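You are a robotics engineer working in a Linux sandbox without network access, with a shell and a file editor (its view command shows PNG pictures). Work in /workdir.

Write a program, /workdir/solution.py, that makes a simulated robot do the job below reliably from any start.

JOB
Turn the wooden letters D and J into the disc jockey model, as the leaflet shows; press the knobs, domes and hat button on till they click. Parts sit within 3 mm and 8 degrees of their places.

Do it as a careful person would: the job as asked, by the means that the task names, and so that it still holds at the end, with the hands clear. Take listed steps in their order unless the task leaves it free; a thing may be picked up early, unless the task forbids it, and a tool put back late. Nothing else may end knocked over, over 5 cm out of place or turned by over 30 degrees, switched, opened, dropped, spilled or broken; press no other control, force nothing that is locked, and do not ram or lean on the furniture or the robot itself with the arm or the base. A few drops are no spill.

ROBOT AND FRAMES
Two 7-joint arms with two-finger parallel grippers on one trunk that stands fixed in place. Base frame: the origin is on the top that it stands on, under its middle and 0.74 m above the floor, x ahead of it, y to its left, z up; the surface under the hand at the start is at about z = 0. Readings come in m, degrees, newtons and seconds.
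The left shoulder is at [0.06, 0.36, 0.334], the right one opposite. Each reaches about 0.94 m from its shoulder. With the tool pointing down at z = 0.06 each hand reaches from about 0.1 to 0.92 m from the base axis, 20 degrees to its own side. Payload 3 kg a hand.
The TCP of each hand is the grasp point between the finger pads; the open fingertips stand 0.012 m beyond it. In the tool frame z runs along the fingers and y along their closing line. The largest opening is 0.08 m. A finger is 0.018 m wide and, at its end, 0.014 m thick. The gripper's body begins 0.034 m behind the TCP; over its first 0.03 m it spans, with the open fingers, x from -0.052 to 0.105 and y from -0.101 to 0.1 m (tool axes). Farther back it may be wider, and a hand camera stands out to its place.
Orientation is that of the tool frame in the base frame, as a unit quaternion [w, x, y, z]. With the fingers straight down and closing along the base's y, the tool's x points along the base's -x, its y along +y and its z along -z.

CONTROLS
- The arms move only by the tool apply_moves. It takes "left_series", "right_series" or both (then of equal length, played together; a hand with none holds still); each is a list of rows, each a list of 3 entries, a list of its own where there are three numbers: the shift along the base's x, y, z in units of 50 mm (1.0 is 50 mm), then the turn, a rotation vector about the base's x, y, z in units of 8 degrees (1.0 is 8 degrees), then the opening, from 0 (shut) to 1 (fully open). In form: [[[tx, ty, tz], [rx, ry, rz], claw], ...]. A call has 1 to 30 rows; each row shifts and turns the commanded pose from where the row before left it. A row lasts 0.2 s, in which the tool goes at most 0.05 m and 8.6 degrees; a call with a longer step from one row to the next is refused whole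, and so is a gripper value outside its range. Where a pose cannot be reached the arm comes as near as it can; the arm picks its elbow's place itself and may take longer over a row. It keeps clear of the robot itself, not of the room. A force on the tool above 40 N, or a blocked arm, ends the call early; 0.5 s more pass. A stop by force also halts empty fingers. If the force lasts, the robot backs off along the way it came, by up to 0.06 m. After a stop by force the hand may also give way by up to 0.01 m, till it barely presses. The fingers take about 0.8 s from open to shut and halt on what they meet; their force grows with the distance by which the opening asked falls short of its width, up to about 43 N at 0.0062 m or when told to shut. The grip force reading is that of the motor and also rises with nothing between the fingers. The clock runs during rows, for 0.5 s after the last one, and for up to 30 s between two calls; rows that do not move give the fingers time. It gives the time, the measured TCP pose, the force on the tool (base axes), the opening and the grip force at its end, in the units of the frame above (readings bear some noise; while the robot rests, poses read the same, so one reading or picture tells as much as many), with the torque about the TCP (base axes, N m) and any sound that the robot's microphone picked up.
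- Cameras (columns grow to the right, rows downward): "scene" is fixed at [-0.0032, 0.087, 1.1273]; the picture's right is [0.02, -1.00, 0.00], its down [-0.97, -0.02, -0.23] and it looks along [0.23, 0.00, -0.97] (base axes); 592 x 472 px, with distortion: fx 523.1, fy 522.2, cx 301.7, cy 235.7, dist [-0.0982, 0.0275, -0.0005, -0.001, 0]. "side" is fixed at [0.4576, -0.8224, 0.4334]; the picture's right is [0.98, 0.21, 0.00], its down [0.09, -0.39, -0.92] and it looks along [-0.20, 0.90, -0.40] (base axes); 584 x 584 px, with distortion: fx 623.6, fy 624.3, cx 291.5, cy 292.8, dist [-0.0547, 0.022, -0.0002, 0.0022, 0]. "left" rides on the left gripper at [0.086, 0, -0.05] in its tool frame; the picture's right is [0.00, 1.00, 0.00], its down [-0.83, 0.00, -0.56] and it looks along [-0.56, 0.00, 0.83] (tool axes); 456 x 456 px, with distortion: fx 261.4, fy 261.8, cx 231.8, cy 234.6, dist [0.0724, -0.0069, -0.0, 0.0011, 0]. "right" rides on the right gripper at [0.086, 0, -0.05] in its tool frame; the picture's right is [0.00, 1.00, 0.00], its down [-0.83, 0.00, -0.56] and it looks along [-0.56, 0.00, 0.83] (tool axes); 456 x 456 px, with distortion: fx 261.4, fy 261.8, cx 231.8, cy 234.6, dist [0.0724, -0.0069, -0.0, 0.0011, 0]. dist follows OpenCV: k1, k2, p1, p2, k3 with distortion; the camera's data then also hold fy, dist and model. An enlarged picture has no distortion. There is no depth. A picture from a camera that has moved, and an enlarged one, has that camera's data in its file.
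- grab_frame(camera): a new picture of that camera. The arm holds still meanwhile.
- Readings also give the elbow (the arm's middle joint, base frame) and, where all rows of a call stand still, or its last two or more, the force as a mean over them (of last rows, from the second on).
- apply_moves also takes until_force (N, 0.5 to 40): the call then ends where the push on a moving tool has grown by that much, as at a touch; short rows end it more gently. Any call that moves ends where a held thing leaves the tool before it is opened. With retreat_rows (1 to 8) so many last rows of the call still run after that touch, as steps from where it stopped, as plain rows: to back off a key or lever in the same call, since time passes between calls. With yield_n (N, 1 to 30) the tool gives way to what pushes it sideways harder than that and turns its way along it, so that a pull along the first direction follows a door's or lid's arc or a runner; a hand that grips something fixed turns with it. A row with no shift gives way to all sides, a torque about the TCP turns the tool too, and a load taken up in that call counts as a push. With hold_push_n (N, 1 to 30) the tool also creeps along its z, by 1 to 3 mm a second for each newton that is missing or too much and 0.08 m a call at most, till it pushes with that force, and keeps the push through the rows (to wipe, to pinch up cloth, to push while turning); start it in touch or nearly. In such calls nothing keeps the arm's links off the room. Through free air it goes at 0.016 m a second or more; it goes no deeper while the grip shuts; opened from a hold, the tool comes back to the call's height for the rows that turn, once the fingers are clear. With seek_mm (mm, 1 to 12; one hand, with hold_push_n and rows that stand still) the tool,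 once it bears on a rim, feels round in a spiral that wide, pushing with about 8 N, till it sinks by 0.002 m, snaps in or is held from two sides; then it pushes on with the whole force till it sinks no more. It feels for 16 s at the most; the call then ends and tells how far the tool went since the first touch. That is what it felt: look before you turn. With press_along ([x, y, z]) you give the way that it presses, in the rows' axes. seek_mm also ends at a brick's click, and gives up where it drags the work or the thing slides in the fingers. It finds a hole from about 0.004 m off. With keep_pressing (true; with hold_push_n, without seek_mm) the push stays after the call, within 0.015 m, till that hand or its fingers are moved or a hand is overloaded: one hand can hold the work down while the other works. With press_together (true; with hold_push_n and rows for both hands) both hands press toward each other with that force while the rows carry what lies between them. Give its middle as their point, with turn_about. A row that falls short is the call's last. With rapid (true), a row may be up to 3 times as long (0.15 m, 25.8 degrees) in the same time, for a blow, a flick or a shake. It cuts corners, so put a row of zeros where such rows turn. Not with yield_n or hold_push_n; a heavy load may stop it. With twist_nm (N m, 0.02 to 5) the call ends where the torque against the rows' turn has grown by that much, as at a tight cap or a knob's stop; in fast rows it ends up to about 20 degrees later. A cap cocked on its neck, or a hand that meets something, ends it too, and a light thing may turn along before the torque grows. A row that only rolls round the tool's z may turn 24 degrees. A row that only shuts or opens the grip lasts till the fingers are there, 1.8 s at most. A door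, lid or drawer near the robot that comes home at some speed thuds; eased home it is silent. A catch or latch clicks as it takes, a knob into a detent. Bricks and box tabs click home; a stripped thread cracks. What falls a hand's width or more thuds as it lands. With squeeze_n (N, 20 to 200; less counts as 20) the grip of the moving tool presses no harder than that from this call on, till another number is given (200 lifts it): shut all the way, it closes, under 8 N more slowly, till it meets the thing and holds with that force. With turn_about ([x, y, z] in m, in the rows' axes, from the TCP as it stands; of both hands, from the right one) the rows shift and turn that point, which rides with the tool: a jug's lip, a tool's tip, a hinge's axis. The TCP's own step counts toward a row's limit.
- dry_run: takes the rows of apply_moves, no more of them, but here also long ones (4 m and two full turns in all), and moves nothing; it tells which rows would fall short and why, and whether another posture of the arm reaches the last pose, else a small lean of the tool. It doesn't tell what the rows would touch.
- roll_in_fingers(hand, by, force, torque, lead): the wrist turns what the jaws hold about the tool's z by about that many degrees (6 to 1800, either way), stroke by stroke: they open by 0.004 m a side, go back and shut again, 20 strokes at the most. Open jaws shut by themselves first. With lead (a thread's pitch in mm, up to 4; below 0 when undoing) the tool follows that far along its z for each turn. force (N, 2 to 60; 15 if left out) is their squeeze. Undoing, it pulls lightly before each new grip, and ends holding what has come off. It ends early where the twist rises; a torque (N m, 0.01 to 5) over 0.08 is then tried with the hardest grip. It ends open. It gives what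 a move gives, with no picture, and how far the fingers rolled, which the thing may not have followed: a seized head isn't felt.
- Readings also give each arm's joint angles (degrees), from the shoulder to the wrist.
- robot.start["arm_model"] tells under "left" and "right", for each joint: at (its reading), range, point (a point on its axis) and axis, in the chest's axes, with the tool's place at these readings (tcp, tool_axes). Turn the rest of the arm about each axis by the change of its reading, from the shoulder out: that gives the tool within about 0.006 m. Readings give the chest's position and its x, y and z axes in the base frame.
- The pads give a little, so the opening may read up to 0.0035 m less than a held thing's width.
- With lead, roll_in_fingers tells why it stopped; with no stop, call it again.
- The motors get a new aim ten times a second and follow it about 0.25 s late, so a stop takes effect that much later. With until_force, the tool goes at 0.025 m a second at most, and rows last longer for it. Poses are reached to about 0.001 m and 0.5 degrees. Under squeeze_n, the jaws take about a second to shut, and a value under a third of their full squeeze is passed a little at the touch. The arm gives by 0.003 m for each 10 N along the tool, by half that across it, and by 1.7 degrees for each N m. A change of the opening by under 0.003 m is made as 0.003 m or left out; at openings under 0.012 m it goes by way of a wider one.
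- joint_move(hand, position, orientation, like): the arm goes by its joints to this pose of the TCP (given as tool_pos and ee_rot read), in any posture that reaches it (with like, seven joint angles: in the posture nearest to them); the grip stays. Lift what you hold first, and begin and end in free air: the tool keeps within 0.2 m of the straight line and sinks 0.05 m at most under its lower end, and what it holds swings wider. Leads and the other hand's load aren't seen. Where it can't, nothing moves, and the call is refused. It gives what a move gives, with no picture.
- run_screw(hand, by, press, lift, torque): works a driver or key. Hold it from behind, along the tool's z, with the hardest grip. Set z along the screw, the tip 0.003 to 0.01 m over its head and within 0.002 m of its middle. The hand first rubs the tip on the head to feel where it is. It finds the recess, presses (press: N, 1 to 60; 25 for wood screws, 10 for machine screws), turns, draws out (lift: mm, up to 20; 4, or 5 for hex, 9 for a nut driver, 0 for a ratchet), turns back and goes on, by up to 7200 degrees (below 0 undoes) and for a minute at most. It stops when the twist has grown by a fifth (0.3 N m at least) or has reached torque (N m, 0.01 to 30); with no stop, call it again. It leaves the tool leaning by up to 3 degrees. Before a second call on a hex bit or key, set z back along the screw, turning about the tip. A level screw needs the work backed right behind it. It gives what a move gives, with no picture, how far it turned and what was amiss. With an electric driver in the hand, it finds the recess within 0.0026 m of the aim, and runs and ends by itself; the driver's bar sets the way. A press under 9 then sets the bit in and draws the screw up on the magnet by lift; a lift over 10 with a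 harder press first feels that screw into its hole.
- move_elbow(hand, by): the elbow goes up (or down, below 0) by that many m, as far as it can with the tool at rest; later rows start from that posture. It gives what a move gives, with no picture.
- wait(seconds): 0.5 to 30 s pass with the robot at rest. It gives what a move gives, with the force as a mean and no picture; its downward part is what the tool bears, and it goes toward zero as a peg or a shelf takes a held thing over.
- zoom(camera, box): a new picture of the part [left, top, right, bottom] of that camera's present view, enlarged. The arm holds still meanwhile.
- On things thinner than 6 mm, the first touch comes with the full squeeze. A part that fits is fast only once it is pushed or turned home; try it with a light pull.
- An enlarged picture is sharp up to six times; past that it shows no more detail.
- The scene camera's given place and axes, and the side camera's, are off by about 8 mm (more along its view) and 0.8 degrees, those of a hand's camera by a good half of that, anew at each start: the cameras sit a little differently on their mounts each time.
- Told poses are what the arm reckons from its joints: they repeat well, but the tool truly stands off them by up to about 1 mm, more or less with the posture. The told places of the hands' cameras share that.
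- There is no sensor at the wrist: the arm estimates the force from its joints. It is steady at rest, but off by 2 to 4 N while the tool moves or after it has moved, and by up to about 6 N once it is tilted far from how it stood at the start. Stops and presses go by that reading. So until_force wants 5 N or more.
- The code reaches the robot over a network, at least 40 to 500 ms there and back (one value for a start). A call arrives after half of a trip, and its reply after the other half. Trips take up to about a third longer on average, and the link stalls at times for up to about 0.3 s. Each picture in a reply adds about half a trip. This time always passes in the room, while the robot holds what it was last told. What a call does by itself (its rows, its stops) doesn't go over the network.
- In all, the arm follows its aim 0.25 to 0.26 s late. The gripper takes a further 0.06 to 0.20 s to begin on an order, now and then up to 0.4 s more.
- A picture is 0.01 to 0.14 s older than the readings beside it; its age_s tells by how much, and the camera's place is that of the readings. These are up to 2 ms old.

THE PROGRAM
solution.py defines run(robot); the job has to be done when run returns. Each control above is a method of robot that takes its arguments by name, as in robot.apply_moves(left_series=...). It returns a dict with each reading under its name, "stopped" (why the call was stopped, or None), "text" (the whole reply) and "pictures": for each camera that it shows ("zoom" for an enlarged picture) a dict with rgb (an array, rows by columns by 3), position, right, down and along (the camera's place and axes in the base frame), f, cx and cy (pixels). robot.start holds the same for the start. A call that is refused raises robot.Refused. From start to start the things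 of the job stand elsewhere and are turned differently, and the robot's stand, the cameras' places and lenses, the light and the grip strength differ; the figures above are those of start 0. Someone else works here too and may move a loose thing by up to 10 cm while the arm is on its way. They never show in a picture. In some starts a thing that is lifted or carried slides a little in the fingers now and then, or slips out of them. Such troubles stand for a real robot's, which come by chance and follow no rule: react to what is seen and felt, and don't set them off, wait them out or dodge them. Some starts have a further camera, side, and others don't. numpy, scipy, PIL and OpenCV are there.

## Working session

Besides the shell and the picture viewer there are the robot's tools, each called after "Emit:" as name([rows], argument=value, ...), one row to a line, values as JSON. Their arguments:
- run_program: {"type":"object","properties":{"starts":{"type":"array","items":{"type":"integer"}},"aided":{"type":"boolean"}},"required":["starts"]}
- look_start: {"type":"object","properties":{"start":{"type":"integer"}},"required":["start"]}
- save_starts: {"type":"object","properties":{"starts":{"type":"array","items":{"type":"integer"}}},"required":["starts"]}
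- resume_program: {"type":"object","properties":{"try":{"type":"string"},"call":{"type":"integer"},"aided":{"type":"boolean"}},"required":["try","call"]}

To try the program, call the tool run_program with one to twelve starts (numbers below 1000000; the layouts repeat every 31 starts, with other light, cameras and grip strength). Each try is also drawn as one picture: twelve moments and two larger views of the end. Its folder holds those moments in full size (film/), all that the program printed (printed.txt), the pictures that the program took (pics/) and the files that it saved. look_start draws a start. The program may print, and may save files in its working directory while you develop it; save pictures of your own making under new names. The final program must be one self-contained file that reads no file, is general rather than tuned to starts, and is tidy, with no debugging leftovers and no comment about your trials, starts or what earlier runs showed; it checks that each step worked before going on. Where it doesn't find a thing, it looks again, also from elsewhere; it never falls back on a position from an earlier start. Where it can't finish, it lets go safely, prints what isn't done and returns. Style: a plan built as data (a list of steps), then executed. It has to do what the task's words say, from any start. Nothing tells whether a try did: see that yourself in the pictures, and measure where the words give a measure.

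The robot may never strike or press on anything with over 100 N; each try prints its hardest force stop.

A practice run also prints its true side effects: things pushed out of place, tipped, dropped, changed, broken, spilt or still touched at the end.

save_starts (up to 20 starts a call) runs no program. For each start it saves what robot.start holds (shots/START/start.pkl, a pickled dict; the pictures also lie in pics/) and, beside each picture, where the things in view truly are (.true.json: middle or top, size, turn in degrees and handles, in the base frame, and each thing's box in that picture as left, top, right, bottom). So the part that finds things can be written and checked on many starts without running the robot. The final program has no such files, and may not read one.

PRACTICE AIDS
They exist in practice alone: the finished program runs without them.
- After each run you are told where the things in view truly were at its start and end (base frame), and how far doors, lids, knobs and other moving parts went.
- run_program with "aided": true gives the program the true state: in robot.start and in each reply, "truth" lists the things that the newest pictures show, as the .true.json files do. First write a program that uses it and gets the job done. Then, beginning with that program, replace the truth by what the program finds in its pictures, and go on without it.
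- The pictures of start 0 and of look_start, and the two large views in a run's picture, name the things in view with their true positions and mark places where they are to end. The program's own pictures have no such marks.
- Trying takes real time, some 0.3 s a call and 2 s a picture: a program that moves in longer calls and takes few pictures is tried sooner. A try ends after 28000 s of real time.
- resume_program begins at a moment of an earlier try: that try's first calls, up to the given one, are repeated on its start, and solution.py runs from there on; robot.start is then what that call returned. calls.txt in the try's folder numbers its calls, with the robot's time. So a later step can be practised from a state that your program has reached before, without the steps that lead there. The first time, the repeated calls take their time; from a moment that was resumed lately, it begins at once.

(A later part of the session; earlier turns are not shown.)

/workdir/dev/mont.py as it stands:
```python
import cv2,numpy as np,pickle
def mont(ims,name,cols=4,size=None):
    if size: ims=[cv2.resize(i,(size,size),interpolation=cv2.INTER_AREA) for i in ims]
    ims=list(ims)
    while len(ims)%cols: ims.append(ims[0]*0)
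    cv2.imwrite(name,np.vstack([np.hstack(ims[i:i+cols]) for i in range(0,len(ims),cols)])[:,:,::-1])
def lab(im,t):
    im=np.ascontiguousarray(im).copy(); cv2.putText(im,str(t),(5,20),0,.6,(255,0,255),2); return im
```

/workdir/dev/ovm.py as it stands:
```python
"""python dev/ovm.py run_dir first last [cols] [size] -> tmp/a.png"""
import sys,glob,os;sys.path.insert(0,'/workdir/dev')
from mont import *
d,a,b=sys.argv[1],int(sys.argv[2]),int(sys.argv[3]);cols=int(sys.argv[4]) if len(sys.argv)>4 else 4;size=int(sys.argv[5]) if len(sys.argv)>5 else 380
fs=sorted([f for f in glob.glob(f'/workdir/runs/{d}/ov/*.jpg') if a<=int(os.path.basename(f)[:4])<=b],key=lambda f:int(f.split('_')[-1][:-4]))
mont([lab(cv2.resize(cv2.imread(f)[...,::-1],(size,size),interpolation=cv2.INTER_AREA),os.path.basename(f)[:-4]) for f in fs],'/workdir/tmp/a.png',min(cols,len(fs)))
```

```bash
cd /workdir && grep -v "examine\|   load\|verify\|forget" runs/030_start31/log.txt | grep -A32 -m1 "== hat button" | cut -c1-180
```

```text
[1658|2798| 444|876] == hat button 0
[1658|2800| 446|876] drag BUTTON(280,-13,9.0)y164^81 left cost 1.08 [ 87. -50.   0.] lean 15 [-11.  26.  13.]
[1665|2808| 446|881]    watch [-1.47  0.33  1.26] mm [ 1.7 -0.6  0.2] deg share 0.97 last 0.97 of 56 sd [0.35 0.37 0.7 ]
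[1672|2822| 446|884]    push 5 True [ 0.08 -0.58  0.33] mm [-0.1  0.1  0.2] deg [ 1.3 -0.8  1.6] ['stops so far: 2, the hardest at 40 N']
[1677|2861| 446|885]    dragged [ 86.18 -50.38 -18.57] mm [0.1 0.2 0.1] deg [-1.7  1.6  6.6] ['stops so far: 2, the hardest at 40 N']
[1680|2864| 446|886] == hat button 1
[1680|2864| 446|886] review [ 0.367 -0.063  0.   ]
[1693|2879| 447|892]    model [ 4.93 -8.2  -0.38] mm [ 0.  -0.   2.5] deg share 0.90 of 2163
[1753|2966| 458|922] drag BUTTON(279,-16,7.7)y-10^88 left cost 1.99 [ 87. -50.   0.] lean 15 [-22. -19.  12.]
[1765|2978| 458|927]    watch [ 0.27 -0.35  0.63] mm [-0.2 -0.2 -0.7] deg share 0.93 last 0.93 of 80 sd [0.33 0.4  0.49]
[1772|2991| 458|930]    push 5 True [-0.3  -0.85  2.69] mm [ 0.1 -0.2  0.2] deg [2.  1.9 1.5] ['stops so far: 2, the hardest at 40 N']
[1777|3025| 458|931]    dragged [ 85.2  -51.05 -16.31] mm [-0.1  0.1  0.2] deg [-2.3  4.4  8. ] ['stops so far: 2, the hardest at 40 N']
[1779|3028| 458|932] == hat button 2
[1779|3028| 458|932] review [ 0.366 -0.066  0.   ]
[1791|3043| 459|938]    model [ 1.62 -4.   -0.12] mm [-0.  -0.   1.6] deg share 0.87 of 2384
[1837|3106| 469|959] drag BUTTON(279,-16,7.6)y168^89 left cost 3.52 [ 87. -50.   0.] lean 30 [24. 17.  9.]
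[1845|3114| 469|963]    watch [-0.32  0.42  1.31] mm [ 0.9 -0.3  0.2] deg share 0.99 last 0.99 of 43 sd [0.3  0.35 0.67]
[1852|3126| 469|966]    push 5 True [-0.36 -0.56  1.99] mm [-0.1 -0.1 -0. ] deg [0.8 1.7 2.4] ['stops so far: 2, the hardest at 40 N']
[1857|3153| 469|967]    dragged [ 85.14 -50.36 -17.01] mm [-0.1 -0.   0.1] deg [-2.9  3.7  8.1] ['stops so far: 2, the hardest at 40 N']
[1860|3157| 469|968] == hat button 3
[1860|3157| 469|968] review [ 0.366 -0.066  0.   ]
[1869|3168| 469|974]    model [ 0.19  0.02 -0.06] mm [-0.  -0.   0.2] deg share 0.89 of 2826
[1908|3231| 487|991] take BUTTON(279,-16,7.3)y163^87 left cost 7.90 w 15 lean 15/15
[1928|3250| 487|995]    watch [0.04 0.1  1.13] mm [ 2.5 -0.4 -0.9] deg share 0.97 last 0.97 of 37 sd [0.31 0.42 0.79]
[1931|3254| 487|997]    watch [-0.01  0.4   1.35] mm [ 3.3 -0.4 -0.8] deg share 0.97 last 1.00 of 27 sd [0.23 0.36 0.64]
[1934|3257| 487|998] TROUBLE hat button Setback('the left hand met something') 
[1934|3257| 487|998] == hat button 4
[1938|3261| 487|1001] review [ 0.277 -0.024  0.   ]
[1951|3276| 488|1007]    model [ 0.35 -0.69  0.22] mm [ 0.  -0.   0.2] deg share 0.83 of 5614
[1997|3338| 499|1024] drag BUTTON(279,-16,7.6)y-16^88 left cost 3.15 [ 87. -50.   0.] lean 30 [ 20. -21.   9.]
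[2006|3348| 499|1028]    watch [-0.06  0.56  1.48] mm [1.  0.1 0.3] deg share 0.98 last 0.98 of 42 sd [0.3  0.35 0.68]
[2013|3359| 499|1031]    push 5 True [-0.15 -0.37  1.6 ] mm [-0.1  0.2  0. ] deg [-0.5  3.   1.8] ['stops so far: 2, the hardest at 40 N']
[2018|3385| 499|1032]    dragged [ 85.15 -50.87 -17.5 ] mm [-0.   0.3  0. ] deg [-4.6  8.1 11.1] ['stops so far: 2, the hardest at 40 N']
```

```bash
cd /workdir; ls runs/030_start31/ov | awk -F_ '$1>=876 && $1<=998' | grep jpg | tr '\n' ' '; python dev/ovm.py 030_start31 880 997 4 300 2>&1 | tail -2; grep -n "stop" runs/030_start31/log.txt | head -5 | cut -c1-200
```

```text
0876_198.jpg 0881_199.jpg 0896_200.jpg 0901_201.jpg 0906_202.jpg 0910_203.jpg 0910_204.jpg 0914_205.jpg 0914_206.jpg 0914_207.jpg 0927_208.jpg 0942_209.jpg 0947_210.jpg 0951_211.jpg 0951_212.jpg 0951_213.jpg 0951_214.jpg 0951_215.jpg 0963_216.jpg 0978_217.jpg 0983_218.jpg 0987_219.jpg 0987_220.jpg 0987_221.jpg 0987_222.jpg 0987_223.jpg 0995_224.jpg 0997_225.jpg 286:[1191|1915| 272|660]    dragged [ 21.75 -84.12 -17.22] mm [ 0.3  0.1 -0.1] deg [ 0.7  0.  -0.8] ['stops so far: 1, the hardest at 40 N']
293:[1222|1956| 277|674]    push 5 True [ 0.09 -0.27  0.55] mm [-0.1  0.4 -0.2] deg [ 0.8 -1.4  0.7] ['stops so far: 1, the hardest at 40 N']
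294:[1226|1962| 277|675]    dragged [ 21.2  -73.67 -17.95] mm [0.2 0.  0.2] deg [-0.7  6.9  6.5] ['stops so far: 1, the hardest at 40 N']
301:[1263|2006| 283|691]    push 5 True [ 1.21  0.16 -0.73] mm [-0.1  0.3 -0. ] deg [-1.  -0.9  1.3] ['stops so far: 1, the hardest at 40 N']
302:[1265|2009| 283|692]    dragged [  1.11 -22.94  -7.93] mm [-0.1  0.3 -0. ] deg [-1.  -0.8  1.8] ['stops so far: 2, the hardest at 40 N']
```

View /workdir/tmp/a.png

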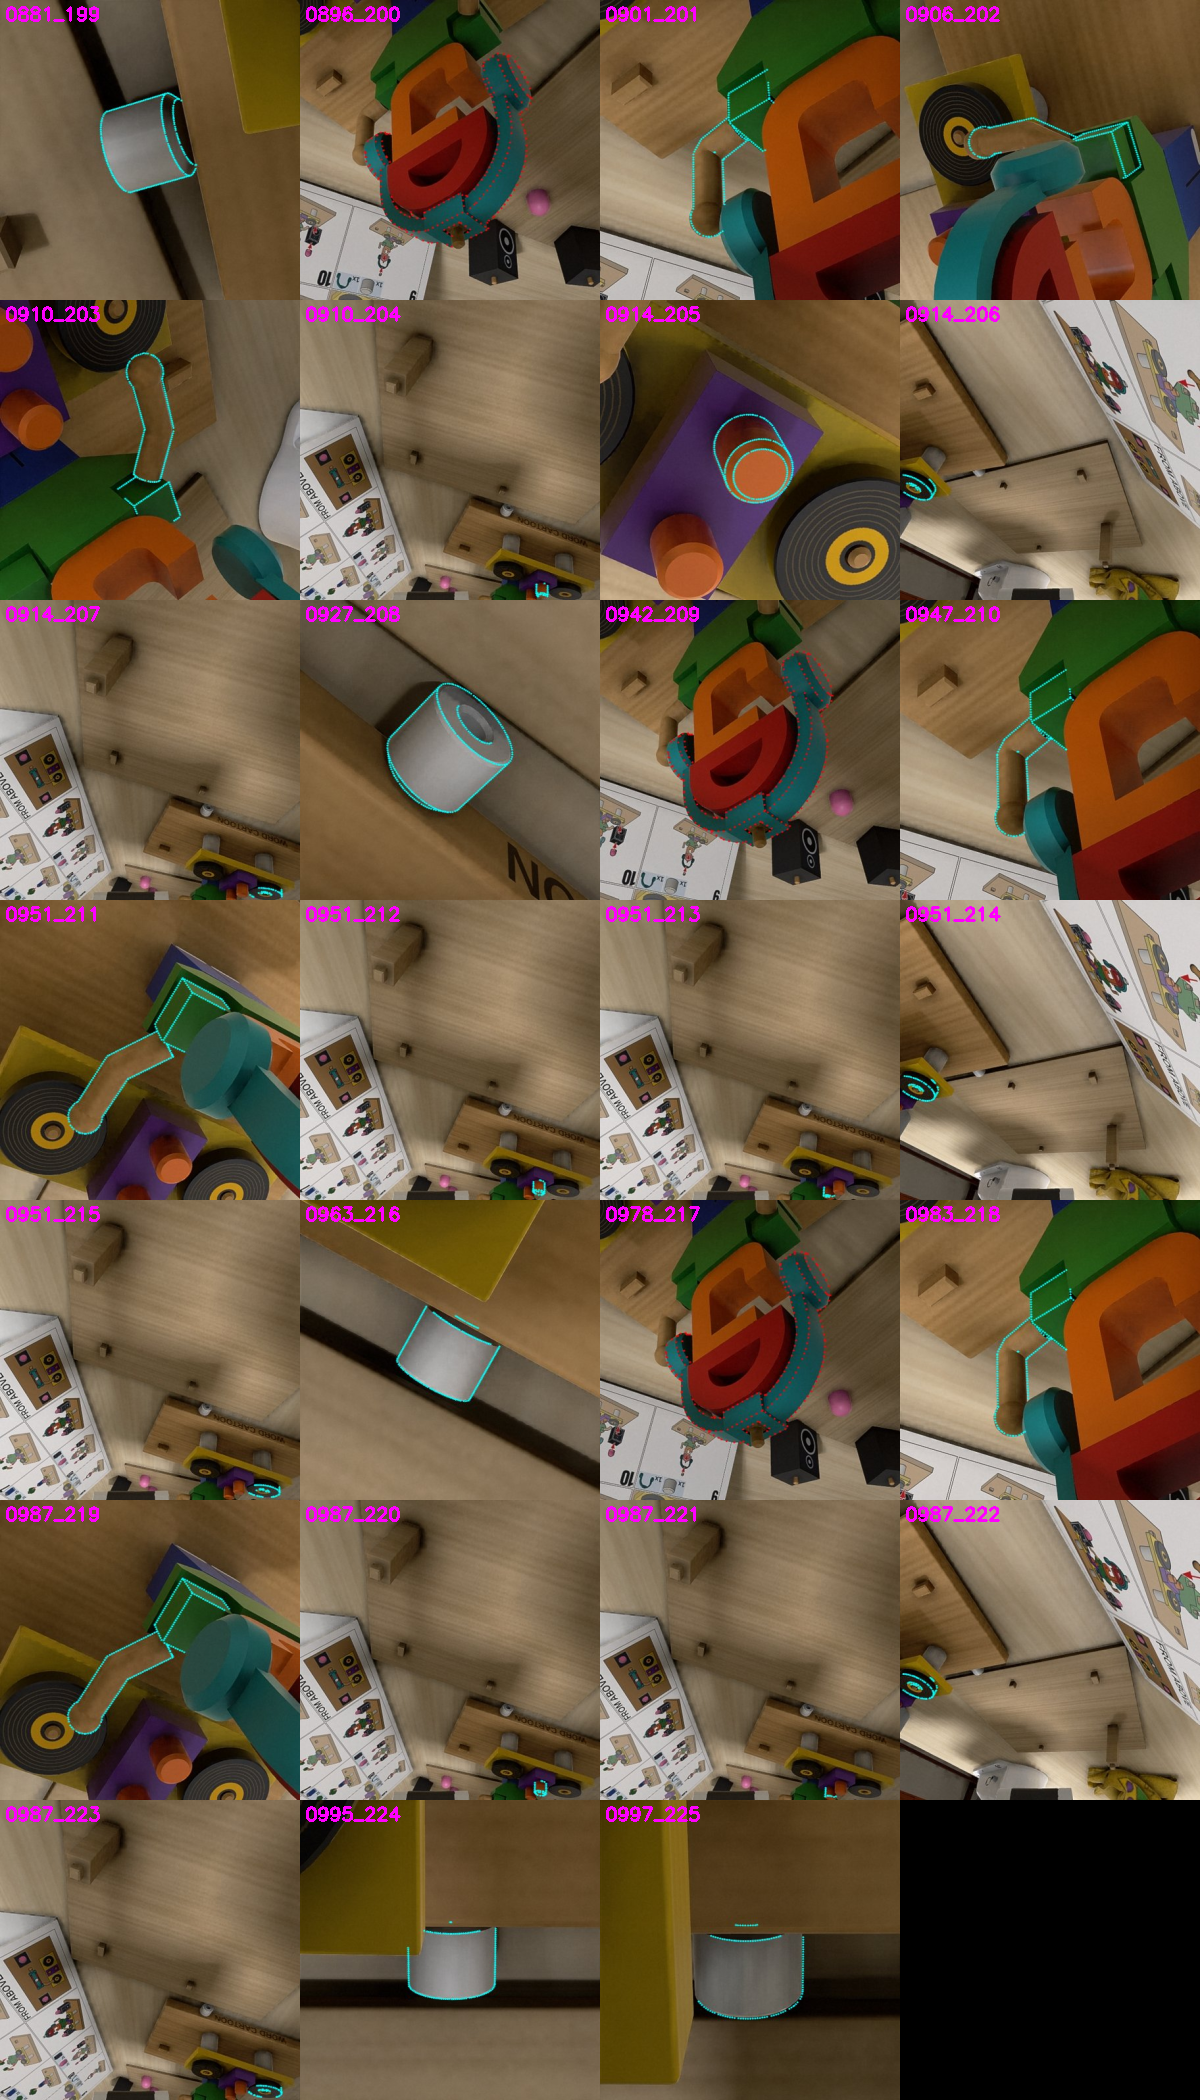

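```bash
cd /workdir; wc -l src/*.py; ls runs | tail -20
```

```text
   114 src/10_geometry.py
    50 src/15_colours.py
   168 src/20_shapes.py
   198 src/25_kit.py
   122 src/30_arm.py
   180 src/35_space.py
   211 src/40_edges.py
    90 src/45_fit.py
    82 src/55_room.py
    85 src/57_hull.py
   162 src/58_search.py
   273 src/60_hand.py
   240 src/65_reach.py
   384 src/70_cell.py
    41 src/75_plan.py
   189 src/78_moves.py
   233 src/80_work.py
   132 src/90_run.py
  2954 total
028_start20
028_start22
028_start23
029_start1
029_start12
029_start24
029_start25
029_start26
029_start28
029_start29
029_start30
029_start5
030_start31
030_start32
030_start37
030_start38
030_start39
030_start42
030_start47
030_start57
```

```bash
cd /workdir; cat src/10_geometry.py src/25_kit.py src/30_arm.py
```

```text
import itertools
from collections import Counter
from dataclasses import dataclass, replace
from functools import cached_property, lru_cache

import cv2
import numpy as np
from scipy import ndimage
from scipy.spatial import ConvexHull, cKDTree
from scipy.spatial.transform import Rotation

cv2.setNumThreads(0)

MM = 0.001
DEG = np.pi / 180
UP = np.array([0.0, 0.0, 1.0])


# ----------------------------------------------------------------------------
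# Frames
# ----------------------------------------------------------------------------

def frame(rot=None, pos=None):
    """A 4 x 4 pose (or a stack of them) from a rotation and a position."""
    rot = np.eye(3) if rot is None else np.asarray(rot, float)
    pos = np.zeros(3) if pos is None else np.asarray(pos, float)
    out = np.zeros(np.broadcast_shapes(rot.shape[:-2], pos.shape[:-1]) + (4, 4))
    out[..., :3, :3], out[..., :3, 3], out[..., 3, 3] = rot, pos, 1
    return out


def turn(axis, angle):
    """Rotation matrices about the x (0), y (1) or z (2) axis."""
    angle = np.asarray(angle, float)
    i, j = (axis + 1) % 3, (axis + 2) % 3
    out = np.zeros(angle.shape + (3, 3))
    out[..., axis, axis] = 1
    out[..., i, i] = out[..., j, j] = np.cos(angle)
    out[..., j, i] = np.sin(angle)
    out[..., i, j] = -out[..., j, i]
    return out


def inverse(pose):
    rot = np.swapaxes(pose[..., :3, :3], -1, -2)
    return frame(rot, -(rot @ pose[..., :3, 3:])[..., 0])


def carry(pose, points):
    """Points taken through a pose, or through each of a stack of poses."""
    points = np.asarray(points, float)
    if points.ndim == 1:
        return pose[..., :3, :3] @ points + pose[..., :3, 3]
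    return points @ np.swapaxes(pose[..., :3, :3], -1, -2) + pose[..., None, :3, 3]


def shifted(pose, by):
    return frame(pos=by) @ pose


def rot_of(vector):
    return Rotation.from_rotvec(vector).as_matrix()


def vector_of(rot):
    return Rotation.from_matrix(rot).as_rotvec()


def dot(a, b):
    return np.einsum('...i,...i->...', a, b)


def norm(v):
    return np.sqrt(dot(v, v))


def unit(v):
    v = np.asarray(v, float)
    return v / np.maximum(norm(v), 1e-12)[..., None]


def angle_between(a, b):
    return np.arccos(np.clip(dot(unit(a), unit(b)), -1, 1))


def rot_onto(a, b):
    """The least rotation that takes direction a to direction b."""
    axis = np.cross(unit(a), unit(b))
    if norm(axis) < 1e-9:
        axis = np.cross(a, [0.6, 0.8, 0.0] if abs(unit(a)[2]) > 0.5 else UP)
    return rot_of(unit(axis) * angle_between(a, b))


def gap(a, b):
    """Distance and angle between two poses."""
    cosine = (np.sum(a[..., :3, :3] * b[..., :3, :3], (-1, -2)) - 1) / 2
    return norm(a[..., :3, 3] - b[..., :3, 3]), np.arccos(np.clip(cosine, -1, 1))


def steps_between(a, b):
    """The shift and the rotation vector from one pose to another."""
    return b[:3, 3] - a[:3, 3], vector_of(b[:3, :3] @ a[:3, :3].T)


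def between(a, b, share):
    shift, rotation = steps_between(a, b)
    return frame(rot_of(rotation * share) @ a[:3, :3], a[:3, 3] + share * shift)


def box_distance(points, low, high):
    """Signed distance from points to a box that lies along the axes."""
    out = np.maximum(low - points, points - high)
    return norm(np.maximum(out, 0)) + np.minimum(np.maximum.reduce(list(np.moveaxis(out, -1, 0))), 0)


# ----------------------------------------------------------------------------
# The kit. A part's frame lies in the mouth of its socket, with z up and -y to the front.
# ----------------------------------------------------------------------------

ROUND = 24
X, Y, Z = np.eye(3)
STAGE_TOP = 18


@dataclass(eq=False)
class Kind:
    """A sort of thing: its look, how many turns about z leave it the same, and where fingers can pinch it."""
    pieces: list
    turns: int = 1
    pinches: list = ()  # (closing axis, width, places), in millimetres
    label: str = None   # the colour of a small mark that gives it away

    @cached_property
    def shape(self):
        return Shape(self.pieces)

    @cached_property
    def volume(self):
        return sum(ConvexHull(points * MM).volume for colour, points in self.pieces if colour == self.pieces[0][0])

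    @property
    def colour(self):
        return COLOUR_INDEX[self.pieces[0][0]]

    @property
    def symmetries(self):
        return frame(turn(2, np.arange(self.turns) * 2 * np.pi / self.turns))

    @cached_property
    def middle(self):
        """The centre of its weight."""
        grid = self.shape.low + np.ptp(self.shape.corners, axis=0) * (np.argwhere(np.ones((15, 15, 15))) + 0.5) / 15
        return grid[self.shape.depth(grid) < 0].mean(0)

    def standing(self, rot):
        """The pose in which it touches a level top when turned so, with its weight over the origin."""
        corners = (self.shape.corners - self.middle) @ rot.T
        return frame(rot, -corners[:, 2].min() * UP - rot @ self.middle)

    @cached_property
    def rests(self):
        """The poses in which it lies firmly on a level top; the most upright first."""
        found = []
        for x, y, z, _ in sorted(ConvexHull(self.shape.corners - self.middle).equations, key=lambda face: -face[3]):
            rot = rot_onto((0, np.hypot(x, y), z) if self.turns == ROUND else (x, y, z), -UP)
            if all(rot[2] @ other[2, :3] < np.cos(8 * DEG) for other in found):
                pose = self.standing(rot)
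                corners, height = carry(pose, self.shape.corners), carry(pose, self.middle)[2]
                foot = corners[corners[:, 2] < 0.35 * MM, :2]
                if len(foot) > 2 and ConvexHull(foot, qhull_options='QJ').equations[:, 2].max() < -0.12 * height:
                    found.append(pose)
        return np.array(sorted(found, key=lambda pose: -pose[2, 2]))

    def tipped(self, rest):
        """Poses tipped a little out of a rest, from which it drops back into it."""
        for axis in (X, -X, Y, -Y):
            poses = [self.standing(rot_of(axis * angle * DEG) @ rest[:3, :3]) for angle in (15, 22, 25)]
            if np.all(np.diff(carry(np.array(poses), self.middle)[:, 2]) > 0):
                yield poses[0]


@dataclass(eq=False)
class Body:
    kind: Kind
    pose: np.ndarray
    step: object = None  # the step of the plan that has put it in its place

    @property
    def shape(self):
        return self.kind.shape

    @cached_property
    def centre(self):
        return carry(self.pose, self.shape.centre)

    @property
    def cloud(self):
        return carry(self.pose, self.shape.cloud)

    def moved(self, by):
        return Body(self.kind, by @ self.pose, self.step)

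    def move(self, by):
        self.pose, self.centre = by @ self.pose, carry(by, self.centre)


def painted(colour, *pieces):
    return [(colour, piece) for piece in pieces]


def both_sides(piece, by=(0, 0, 0)):
    return [(piece + by) * [side, 1, 1] for side in (1, -1)]


def round_socket(radius):
    return painted('hole', patch(radius + 1.1, 0, -1))


def slot(width, depth):
    return painted('hole', slab(width + 2.2, depth + 2.2, (-0.03, 0)))


def round_rod(start, end, shares, degrees):
    """Pinches on a rod of 10 mm, at shares of its length and turned round it by so many degrees."""
    way = np.subtract(end, start)
    ring = rot_of(np.outer(np.array(degrees) * DEG, unit(way))) @ unit(np.cross(way, UP))
    return [(axis, 10, start + np.outer(shares, way)) for axis in ring]


def cone(radius, z, rim, dot):
    return [(colour, upright(patch(r, 0, layer) + (0, z, 0), -20))
            for colour, r, layer in (('grey', radius, 1), ('black', radius - rim, 2), ('grey', dot, 3))]


def letter_j():
    bend = np.linspace(180, 270, 7)
    outer = [(-23, 27)] + arc((-9, 14), 14, bend) + arc((9, 14), 14, bend + 90) + [(23, 45)]
    inner = [(-11, 27)] + arc((-6, 18), 5, bend) + arc((6, 18), 5, bend + 90) + [(11, 45)]
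    return band(outer, inner, 20) + [block((-14, 23), (-10, 10), (45, 54))]


def letter_d():
    bend = np.linspace(0, 180, 17)
    outer, inner = arc((0, 8.8), (26, 25.9), bend), arc((0, 10), (14.1, 15.1), bend)
    return band(outer, inner, 20) + [prism([(-26, 0), (26, 0), outer[0], inner[0], inner[-1], outer[-1]], 20)]


def headband():
    outer = [(34, -42)] + arc((0, -25.7), (34, 34.3), np.linspace(0, 77, 9))
    inner = [(28.5, -42)] + arc((0, -25.7), (28.5, 28.7), np.linspace(0, 75, 9))
    cup = lathe([(11, 28.5), (13, 30.5), (13, 37.5), (10, 40.5)], 24)[:, ::-1] - 50 * Z
    return [half for piece in band(outer, inner, 12) + [cup] for half in both_sides(piece)]


def toy_arm(path):
    return (painted('green', slab(16, 18, (0, 13))) + painted('wood', *limb(path, 5), ball(path[-1], 6))
            + slot(7, 7))


REACHING_PATH = [(-3.4, -11.2, 6), (-14, -26, 6), (-15.2, -48, 6)]
RAISED_PATH = [(10.9, 0, 7), (22.8, 0, 9.7), (24.9, 0, 12.4), (24, 0, 38)]

STAGE_PEGS = Kind(painted('wood', *both_sides(peg(3, STAGE_TOP, 11, 1), (43, -42, 0)),
                          *(tenon(18, 8, STAGE_TOP, 10.2, 1.1) + (x, y, 0) for x, y in ((-96, 30), (0, 24), (96, 30)))))
STAGE = Kind(painted('wood', slab(250, 160, (0, STAGE_TOP))) + STAGE_PEGS.pieces)
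LEG = Kind(painted('white', lathe([(12, 0), (12, 40)])) + painted('wood', peg(3, 40, 21, 1.2)) + round_socket(3),
           ROUND, [(X, 24, [(0, 0, z) for z in (30, 20, 10)])])
DESK = Kind(painted('yellow', slab(136, 54, (0, 10))) + painted('wood', tenon(8, 18, 10, 7, 1.2))
            + painted('hole', *both_sides(patch(3.25, 10), 43 * X), *both_sides(patch(4.2, 0, -1), 43 * X)),
            2, [(Y, 54, [(x, 0, 6) for x in (0, 20, 45)]), (Z, 10, [(58, 0, 5), (20, 18, 5), (20, -18, 5)])])
RECORD = Kind(painted('black', lathe([(21, 0), (21, 9)], 48)) + painted('yellow', patch(8.1, 9))
              + painted('black', patch(4.5, 9, 2)), ROUND, [(X, 42, [(0, 0, 6)]), (Z, 9, [(14, 0, 4.5)])], 'yellow')
MIXER = Kind(painted('purple', slab(28, 48, (0, 14)))
             + painted('wood', *(peg(2.5, 14, 7, 1) + y * Y for y in (-13, 13))) + slot(8, 18),
             2, [(Y, 48, [(0, 0, 7)]), (X, 28, [(0, 0, 7), (0, 14, 7)])])
KNOB = Kind(painted('orange', lathe([(7, 0), (7, 13.5), (5.5, 15)])) + round_socket(2.5),
            ROUND, [(X, 14, [(0, 0, 9), (0, 0, 5)])])
TROUSERS = Kind(painted('blue', slab(38, 24, (0, 46))) + painted('wood', tenon(18, 8, 46, 10, 1.2)) + slot(18, 8)
                + painted('white', *(shoe for y in (-12, 12) for shoe in both_sides(upright(np.vstack(
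                    [patch(3, 0) + (x, 4, 0) for x in (4.5, 15)]), y)))),
                2, [(X, 38, [(0, 0, z) for z in (36, 23, 10)]),
                    (Y, 24, [(x, 0, z) for x in (0, 10) for z in (36, 23, 10)]), (Z, 56, [(0, 0, 28)])])
SHIRT = Kind(painted('green', prism([(19, 0), (36, 17), (36, 24), (-36, 24), (-36, 17), (-19, 0)], 24),
                     slab(35, 24, (24, 39)))
             + painted('wood', tenon(14, 8, 39, 9, 1.1), *both_sides(tenon(7, 7, 24, 10, 1.1), 27 * X)) + slot(18, 8),
             2, [(Y, 24, [(0, 0, 30), (0, 0, 19), (0, 0, 8), (22, 0, 16)]), (X, 72, [(0, 0, 20.5)]),
                 (Z, 48, [(0, 0, 24)])])
REACHING_ARM = Kind(toy_arm(REACHING_PATH), 1, [(X, 16, [(0, 1, 7)]), (Z, 13, [(0, 1, 6.5)])]
                    + round_rod(*REACHING_PATH[:2], [0.45], (0, 15, -15))
                    + round_rod(*REACHING_PATH[1:], [0.45], (0, 15, -15, 30, -30, 68, -72, 90)))
RAISED_ARM = Kind(toy_arm(RAISED_PATH), 1, [(Y, 18, [(0, 0, 7), (3, 0, 7)]), (Z, 13, [(-2, 0, 6.5)]), (X, 38, [(11, 0, 10)])]
                  + round_rod(*RAISED_PATH[2:], (0.5, 0.63), (0, 79, 101, 90, 60, 120, 30, 150)))
HEAD = Kind(painted('orange', *letter_j()) + painted('wood', tenon(14, 8, 54, 7, 1.2)) + slot(14, 8), 1,
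            [(Y, 20, [(0, 0, 49), (16, 0, 47), (17, 0, 30), (0, 0, 7), (-16, 0, 17)]), (X, 46, [(0, 0, 20)]),
             (X, 12, [(17, 0, 33)]), (Z, 61, [(0, 0, 30.5)])])
HAT = Kind(painted('red', *letter_d()) + painted('wood', tenon(7, 7, 34, 9, 1), peg(2.5, 43, 7, 1)) + slot(14, 8), 2,
           [(Y, 20, [(0, 0, 29), (18, 0, 16), (0, 0, 5)]), (X, 52, [(0, 0, 5)])])
HEADPHONES = Kind(painted('teal', slab(18, 16, (0, 8.7)), *headband()) + painted('hole', slab(7.6, 7.6, (-0.03, 8.73))),
                  2, [(Y, 16, [(0, 0, 4.5)]), (X, 68, [(0, 0, -28)]), (Y, 12, [(22, 0, -3.5), (31, 0, -26)]),
                      (X, 5.5, [(31.2, 0, -27)]),
                      (unit(X + Z), 6, [(22, 0, -3.5)]), (X, 12, [(34.5, 0, -50)]), (Y, 26, [(34, 0, -50)])])
BUTTON = Kind(painted('white', lathe([(7.5, 0), (7.5, 11.5), (6, 13)])) + round_socket(2.5),
              ROUND, [(X, 15, [(0, 0, 7)])])
SPEAKER = Kind(painted('black', slab(44, 40, (0, 62))) + painted('wood', peg(3, 62, 8, 1.2)) + slot(18, 8)
               + cone(16.1, 21, 2.3, 4.9) + cone(7.8, 47, 1.1, 2.4),
               1, [(axis, width, [(0, 0, z) for z in (50, 31, 12)]) for axis, width in ((X, 44), (Y, 40))])
DOME = Kind(painted('pink', lathe([(12, 0), (12, 13.4), (10.8, 18.5), (9, 21.2), (6.1, 24)]))
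            + round_socket(3), ROUND, [(X, 24, [(0, 0, 8)])])

FINGER = Kind(painted('black', block((-8.8, 8.8), (0, 9.5), (-5.8, 9.5)))
              + painted('white', block((-8.8, 8.8), (9.5, 14.4), (-5.8, 9.5)), np.vstack(
                  [block((-8.4, 8.4), (8.2, 15.8), (-5.8,)), block((-12.2, 12.2), (20.5, 28.5), (-30,))])))

# ----------------------------------------------------------------------------
# Kinematics and the robot's own shape
# ----------------------------------------------------------------------------

UPPER_ARM, FOREARM, ELBOW_OFFSET, WRIST_OFFSET, TOOL_LENGTH = 0.316, 0.384, 0.0825, 0.088, 0.207
LINKS = [frame(turn(0, twist * DEG), turn(0, twist * DEG) @ [a, 0, d]) for a, d, twist in (
    (0, 0, 0), (0, 0, -90), (0, UPPER_ARM, 90), (ELBOW_OFFSET, 0, 90),
    (-ELBOW_OFFSET, FOREARM, -90), (0, 0, 90), (WRIST_OFFSET, 0, 90))]
TOOL = frame(turn(2, np.pi), [0, 0, TOOL_LENGTH])
CAMERA_MOUNT = frame(turn(1, -34.23 * DEG) @ turn(2, 90 * DEG), [0.0863, 0, -0.0507])

# Balls (link, x, y, z, radius) that cover an arm; link 0 is its foot and link 8 the tool.
BALLS = np.array([
    (0, 0, 0, -0.29, 0.078), (0, -0.075, 0, -0.29, 0.08), (0, 0, 0, -0.21, 0.064),
    (1, 0, 0, -0.16, 0.06), (1, 0, -0.02, -0.1, 0.062), (1, 0, -0.04, -0.04, 0.062), (1, 0, -0.075, 0, 0.06),
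    (2, 0, 0, 0.025, 0.06), (2, 0, 0, 0.075, 0.06), (2, 0, -0.06, 0.035, 0.06), (2, 0, -0.115, 0.01, 0.06),
    (2, 0, -0.17, 0, 0.06), (3, 0, 0, -0.1, 0.06), (3, 0.03, 0.015, -0.05, 0.06), (3, 0.08, 0.02, 0, 0.056),
    (3, 0.08, 0.062, 0, 0.056), (4, 0, 0, 0.02, 0.056), (4, 0, 0, 0.062, 0.056), (4, -0.05, 0.045, 0.02, 0.06),
    (4, -0.082, 0.095, 0, 0.06), (5, 0, 0, -0.225, 0.06), (5, 0, 0.03, -0.185, 0.052), (5, 0, 0.07, -0.14, 0.037),
    (5, 0, 0.085, -0.1, 0.035), (5, 0, 0.09, -0.055, 0.038), (5, 0, 0.08, 0, 0.053), (5, 0, 0.035, 0, 0.053),
    (6, 0, 0, 0.005, 0.053), (6, 0.045, 0.01, 0, 0.05), (6, 0.088, 0.04, 0, 0.05), (6, 0.088, -0.01, 0, 0.05),
    (8, 0, 0, -0.13, 0.05), (8, 0.058, 0, -0.122, 0.032), (8, 0, -0.058, -0.122, 0.032)]
    + [(8, 0, y, -0.08, 0.035) for y in (-0.075, -0.038, 0, 0.038, 0.075)]
    + [(8, 0, y, -0.052, 0.026) for y in (-0.084, -0.056, -0.028, 0, 0.028, 0.056, 0.084)]
    + [(8, 0.093, 0, -0.06, 0.022), (8, 0.05, 0, -0.078, 0.018), (8, -0.038, 0, -0.063, 0.027)])
BALL_LINK, BALL_RADIUS = BALLS[:, 0].astype(int), BALLS[:, 4]
ON_HAND = (BALL_LINK == 8) & (BALLS[:, 3] > -0.1)
ON_SHOULDER = (BALL_LINK < 2) | ((BALL_LINK == 2) & (norm(BALLS[:, 1:4]) < 0.1))
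BERTH = np.where(BALL_LINK <= 2, 0.02, 0)  # the controller keeps further off the foot and the shoulder
SELF_PAIRS = (((BALL_LINK[:, None] <= 2) & (BALL_LINK >= 5)) | ((BALL_LINK[:, None] <= 4) & (BALL_LINK == 8))
              | ((BALL_LINK[:, None] == 5) & (BALLS[:, None, 3] < -0.09) & ON_HAND))


class Chain:
    """One seven-joint arm: poses from joint angles, and joint angles from poses."""

    def __init__(self, side, start):
        model = start['arm_model'][side]
        mirror = -1 if side == 'left' else 1
        self.signs = np.array([mirror, 1, mirror, -1, mirror, -1, mirror]) * DEG
        self.zero = np.array([0, 0, 0, 0, 0, np.pi, 0])
        ends = np.array([self.from_reading(end) for end in np.transpose(model['range'])])
        self.low, self.high = ends.min(0), ends.max(0)
        self.shoulder = np.array(start['chest position']) + model['point'][0]
        self.rest = np.array([0, -0.3, 0, -2.0, 0, 1.7, 0])

    def from_reading(self, degrees):
        return np.asarray(degrees) * self.signs + self.zero

    def to_reading(self, q):
        return ((q - self.zero) / self.signs).tolist()

    def links(self, q):
        """Frames of the foot, the seven links and the tool, stacked on the third axis from the end."""
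        q = np.asarray(q)
        out = [np.broadcast_to(frame(pos=self.shoulder), q.shape[:-1] + (4, 4))]
        for i, link in enumerate(LINKS):
            out.append(out[-1] @ link @ frame(turn(2, q[..., i])))
        return np.stack(out + [out[-1] @ TOOL], -3)

    def tool(self, q):
        return self.links(q)[..., 8, :, :]

    @staticmethod
    def balls(links):
        own = links[..., BALL_LINK, :3, :]
        return np.einsum('...ij,...j->...i', own[..., :3], BALLS[:, 1:4]) + own[..., 3]

    def margin(self, q):
        return np.minimum(q - self.low, self.high - q).min(-1)

    def awkwardness(self, q):
        """Small for a posture with the elbow up and every joint well inside its range."""
        room = np.minimum(q - self.low, self.high - q)
        weights = np.array([0.04, 0.05, 0.3, 0.02, 0.15, 0.03, 0.02])
        stretched = np.maximum(q[..., 3] + 0.9, 0)
        return ((q - self.rest) ** 2 @ weights + 6 * np.sum(np.maximum(0.3 - room, 0) ** 2, -1)
                + 6 * stretched ** 2)

    def solve(self, poses, samples=48):
        """All postures for each pose, with the last joint sampled: (poses, postures, 7) and their validity."""
        q7 = np.linspace(self.low[6], self.high[6], samples + 2)[1:-1]
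        flange = (poses @ inverse(TOOL))[:, None]
        rot6 = flange[..., :3, :3] @ turn(2, -q7) @ LINKS[6][:3, :3].T
        to_shoulder = self.shoulder - flange[..., :3, 3] + WRIST_OFFSET * rot6[..., 0]
        vx, vy, vz = np.einsum('...ji,...j->i...', rot6, to_shoulder)
        a, upper, fore = ELBOW_OFFSET, UPPER_ARM, FOREARM
        along, across = upper * fore - a * a, a * (upper + fore)
        bend = (norm(to_shoulder) ** 2 - 2 * a * a - upper ** 2 - fore ** 2) / (2 * np.hypot(along, across))
        q4 = -np.arctan2(across, along) - np.arccos(np.clip(bend, -1, 1))
        ux = a - a * np.cos(q4) - upper * np.sin(q4)
        swing = (a * np.sin(q4) - upper * np.cos(q4) - fore) / np.maximum(np.hypot(vx, vy), 1e-9)
        found = []
        for branch in (1, -1):
            q6 = (np.arctan2(vx, vy) + branch * np.arccos(np.clip(swing, -1, 1)) + 1) % (2 * np.pi) - 1
            q5 = np.arctan2(vz * np.sign(ux), (np.cos(q6) * vx - np.sin(q6) * vy) * np.sign(ux))
            rot3 = rot6
            for link, angle in ((5, q6), (4, q5), (3, q4)):
                rot3 = rot3 @ turn(2, -angle) @ LINKS[link][:3, :3].T
            for flip in (1, -1):
                found.append(np.stack([
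                    np.arctan2(flip * rot3[..., 1, 2], flip * rot3[..., 0, 2]),
                    flip * np.arccos(np.clip(rot3[..., 2, 2], -1, 1)),
                    np.arctan2(flip * rot3[..., 2, 1], -flip * rot3[..., 2, 0]),
                    q4, q5, q6, np.broadcast_to(q7, q4.shape)], -1))
        q = np.concatenate(found, 1)
        return q, np.tile((np.abs(bend) < 1) & (np.abs(swing) < 1), 4) & (self.margin(q) > 1.5 * DEG)

    def follow(self, q, pose):
        """The postures reached from q by the least joint motion to nearby poses, and whether they get there."""
        q = np.array(q)
        for _ in range(6):
            links = self.links(q)
            tool, axes = links[:, 8], links[:, 1:8, :3, 2]
            jacobian = np.concatenate([np.cross(axes, tool[:, None, :3, 3] - links[:, 1:8, :3, 3]), axes * 0.3], -1)
            miss = np.concatenate([pose[..., :3, 3] - tool[:, :3, 3],
                                   0.3 * vector_of(pose[..., :3, :3] @ np.swapaxes(tool[:, :3, :3], 1, 2))], -1)
            square = np.swapaxes(jacobian, 1, 2) @ jacobian + 1e-5 * np.eye(6)
            q += np.clip((jacobian @ np.linalg.solve(square, miss[..., None]))[..., 0], -0.4, 0.4)
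        return q, (norm(miss) < 1 * MM) & (self.margin(q) > 1 * DEG)
```

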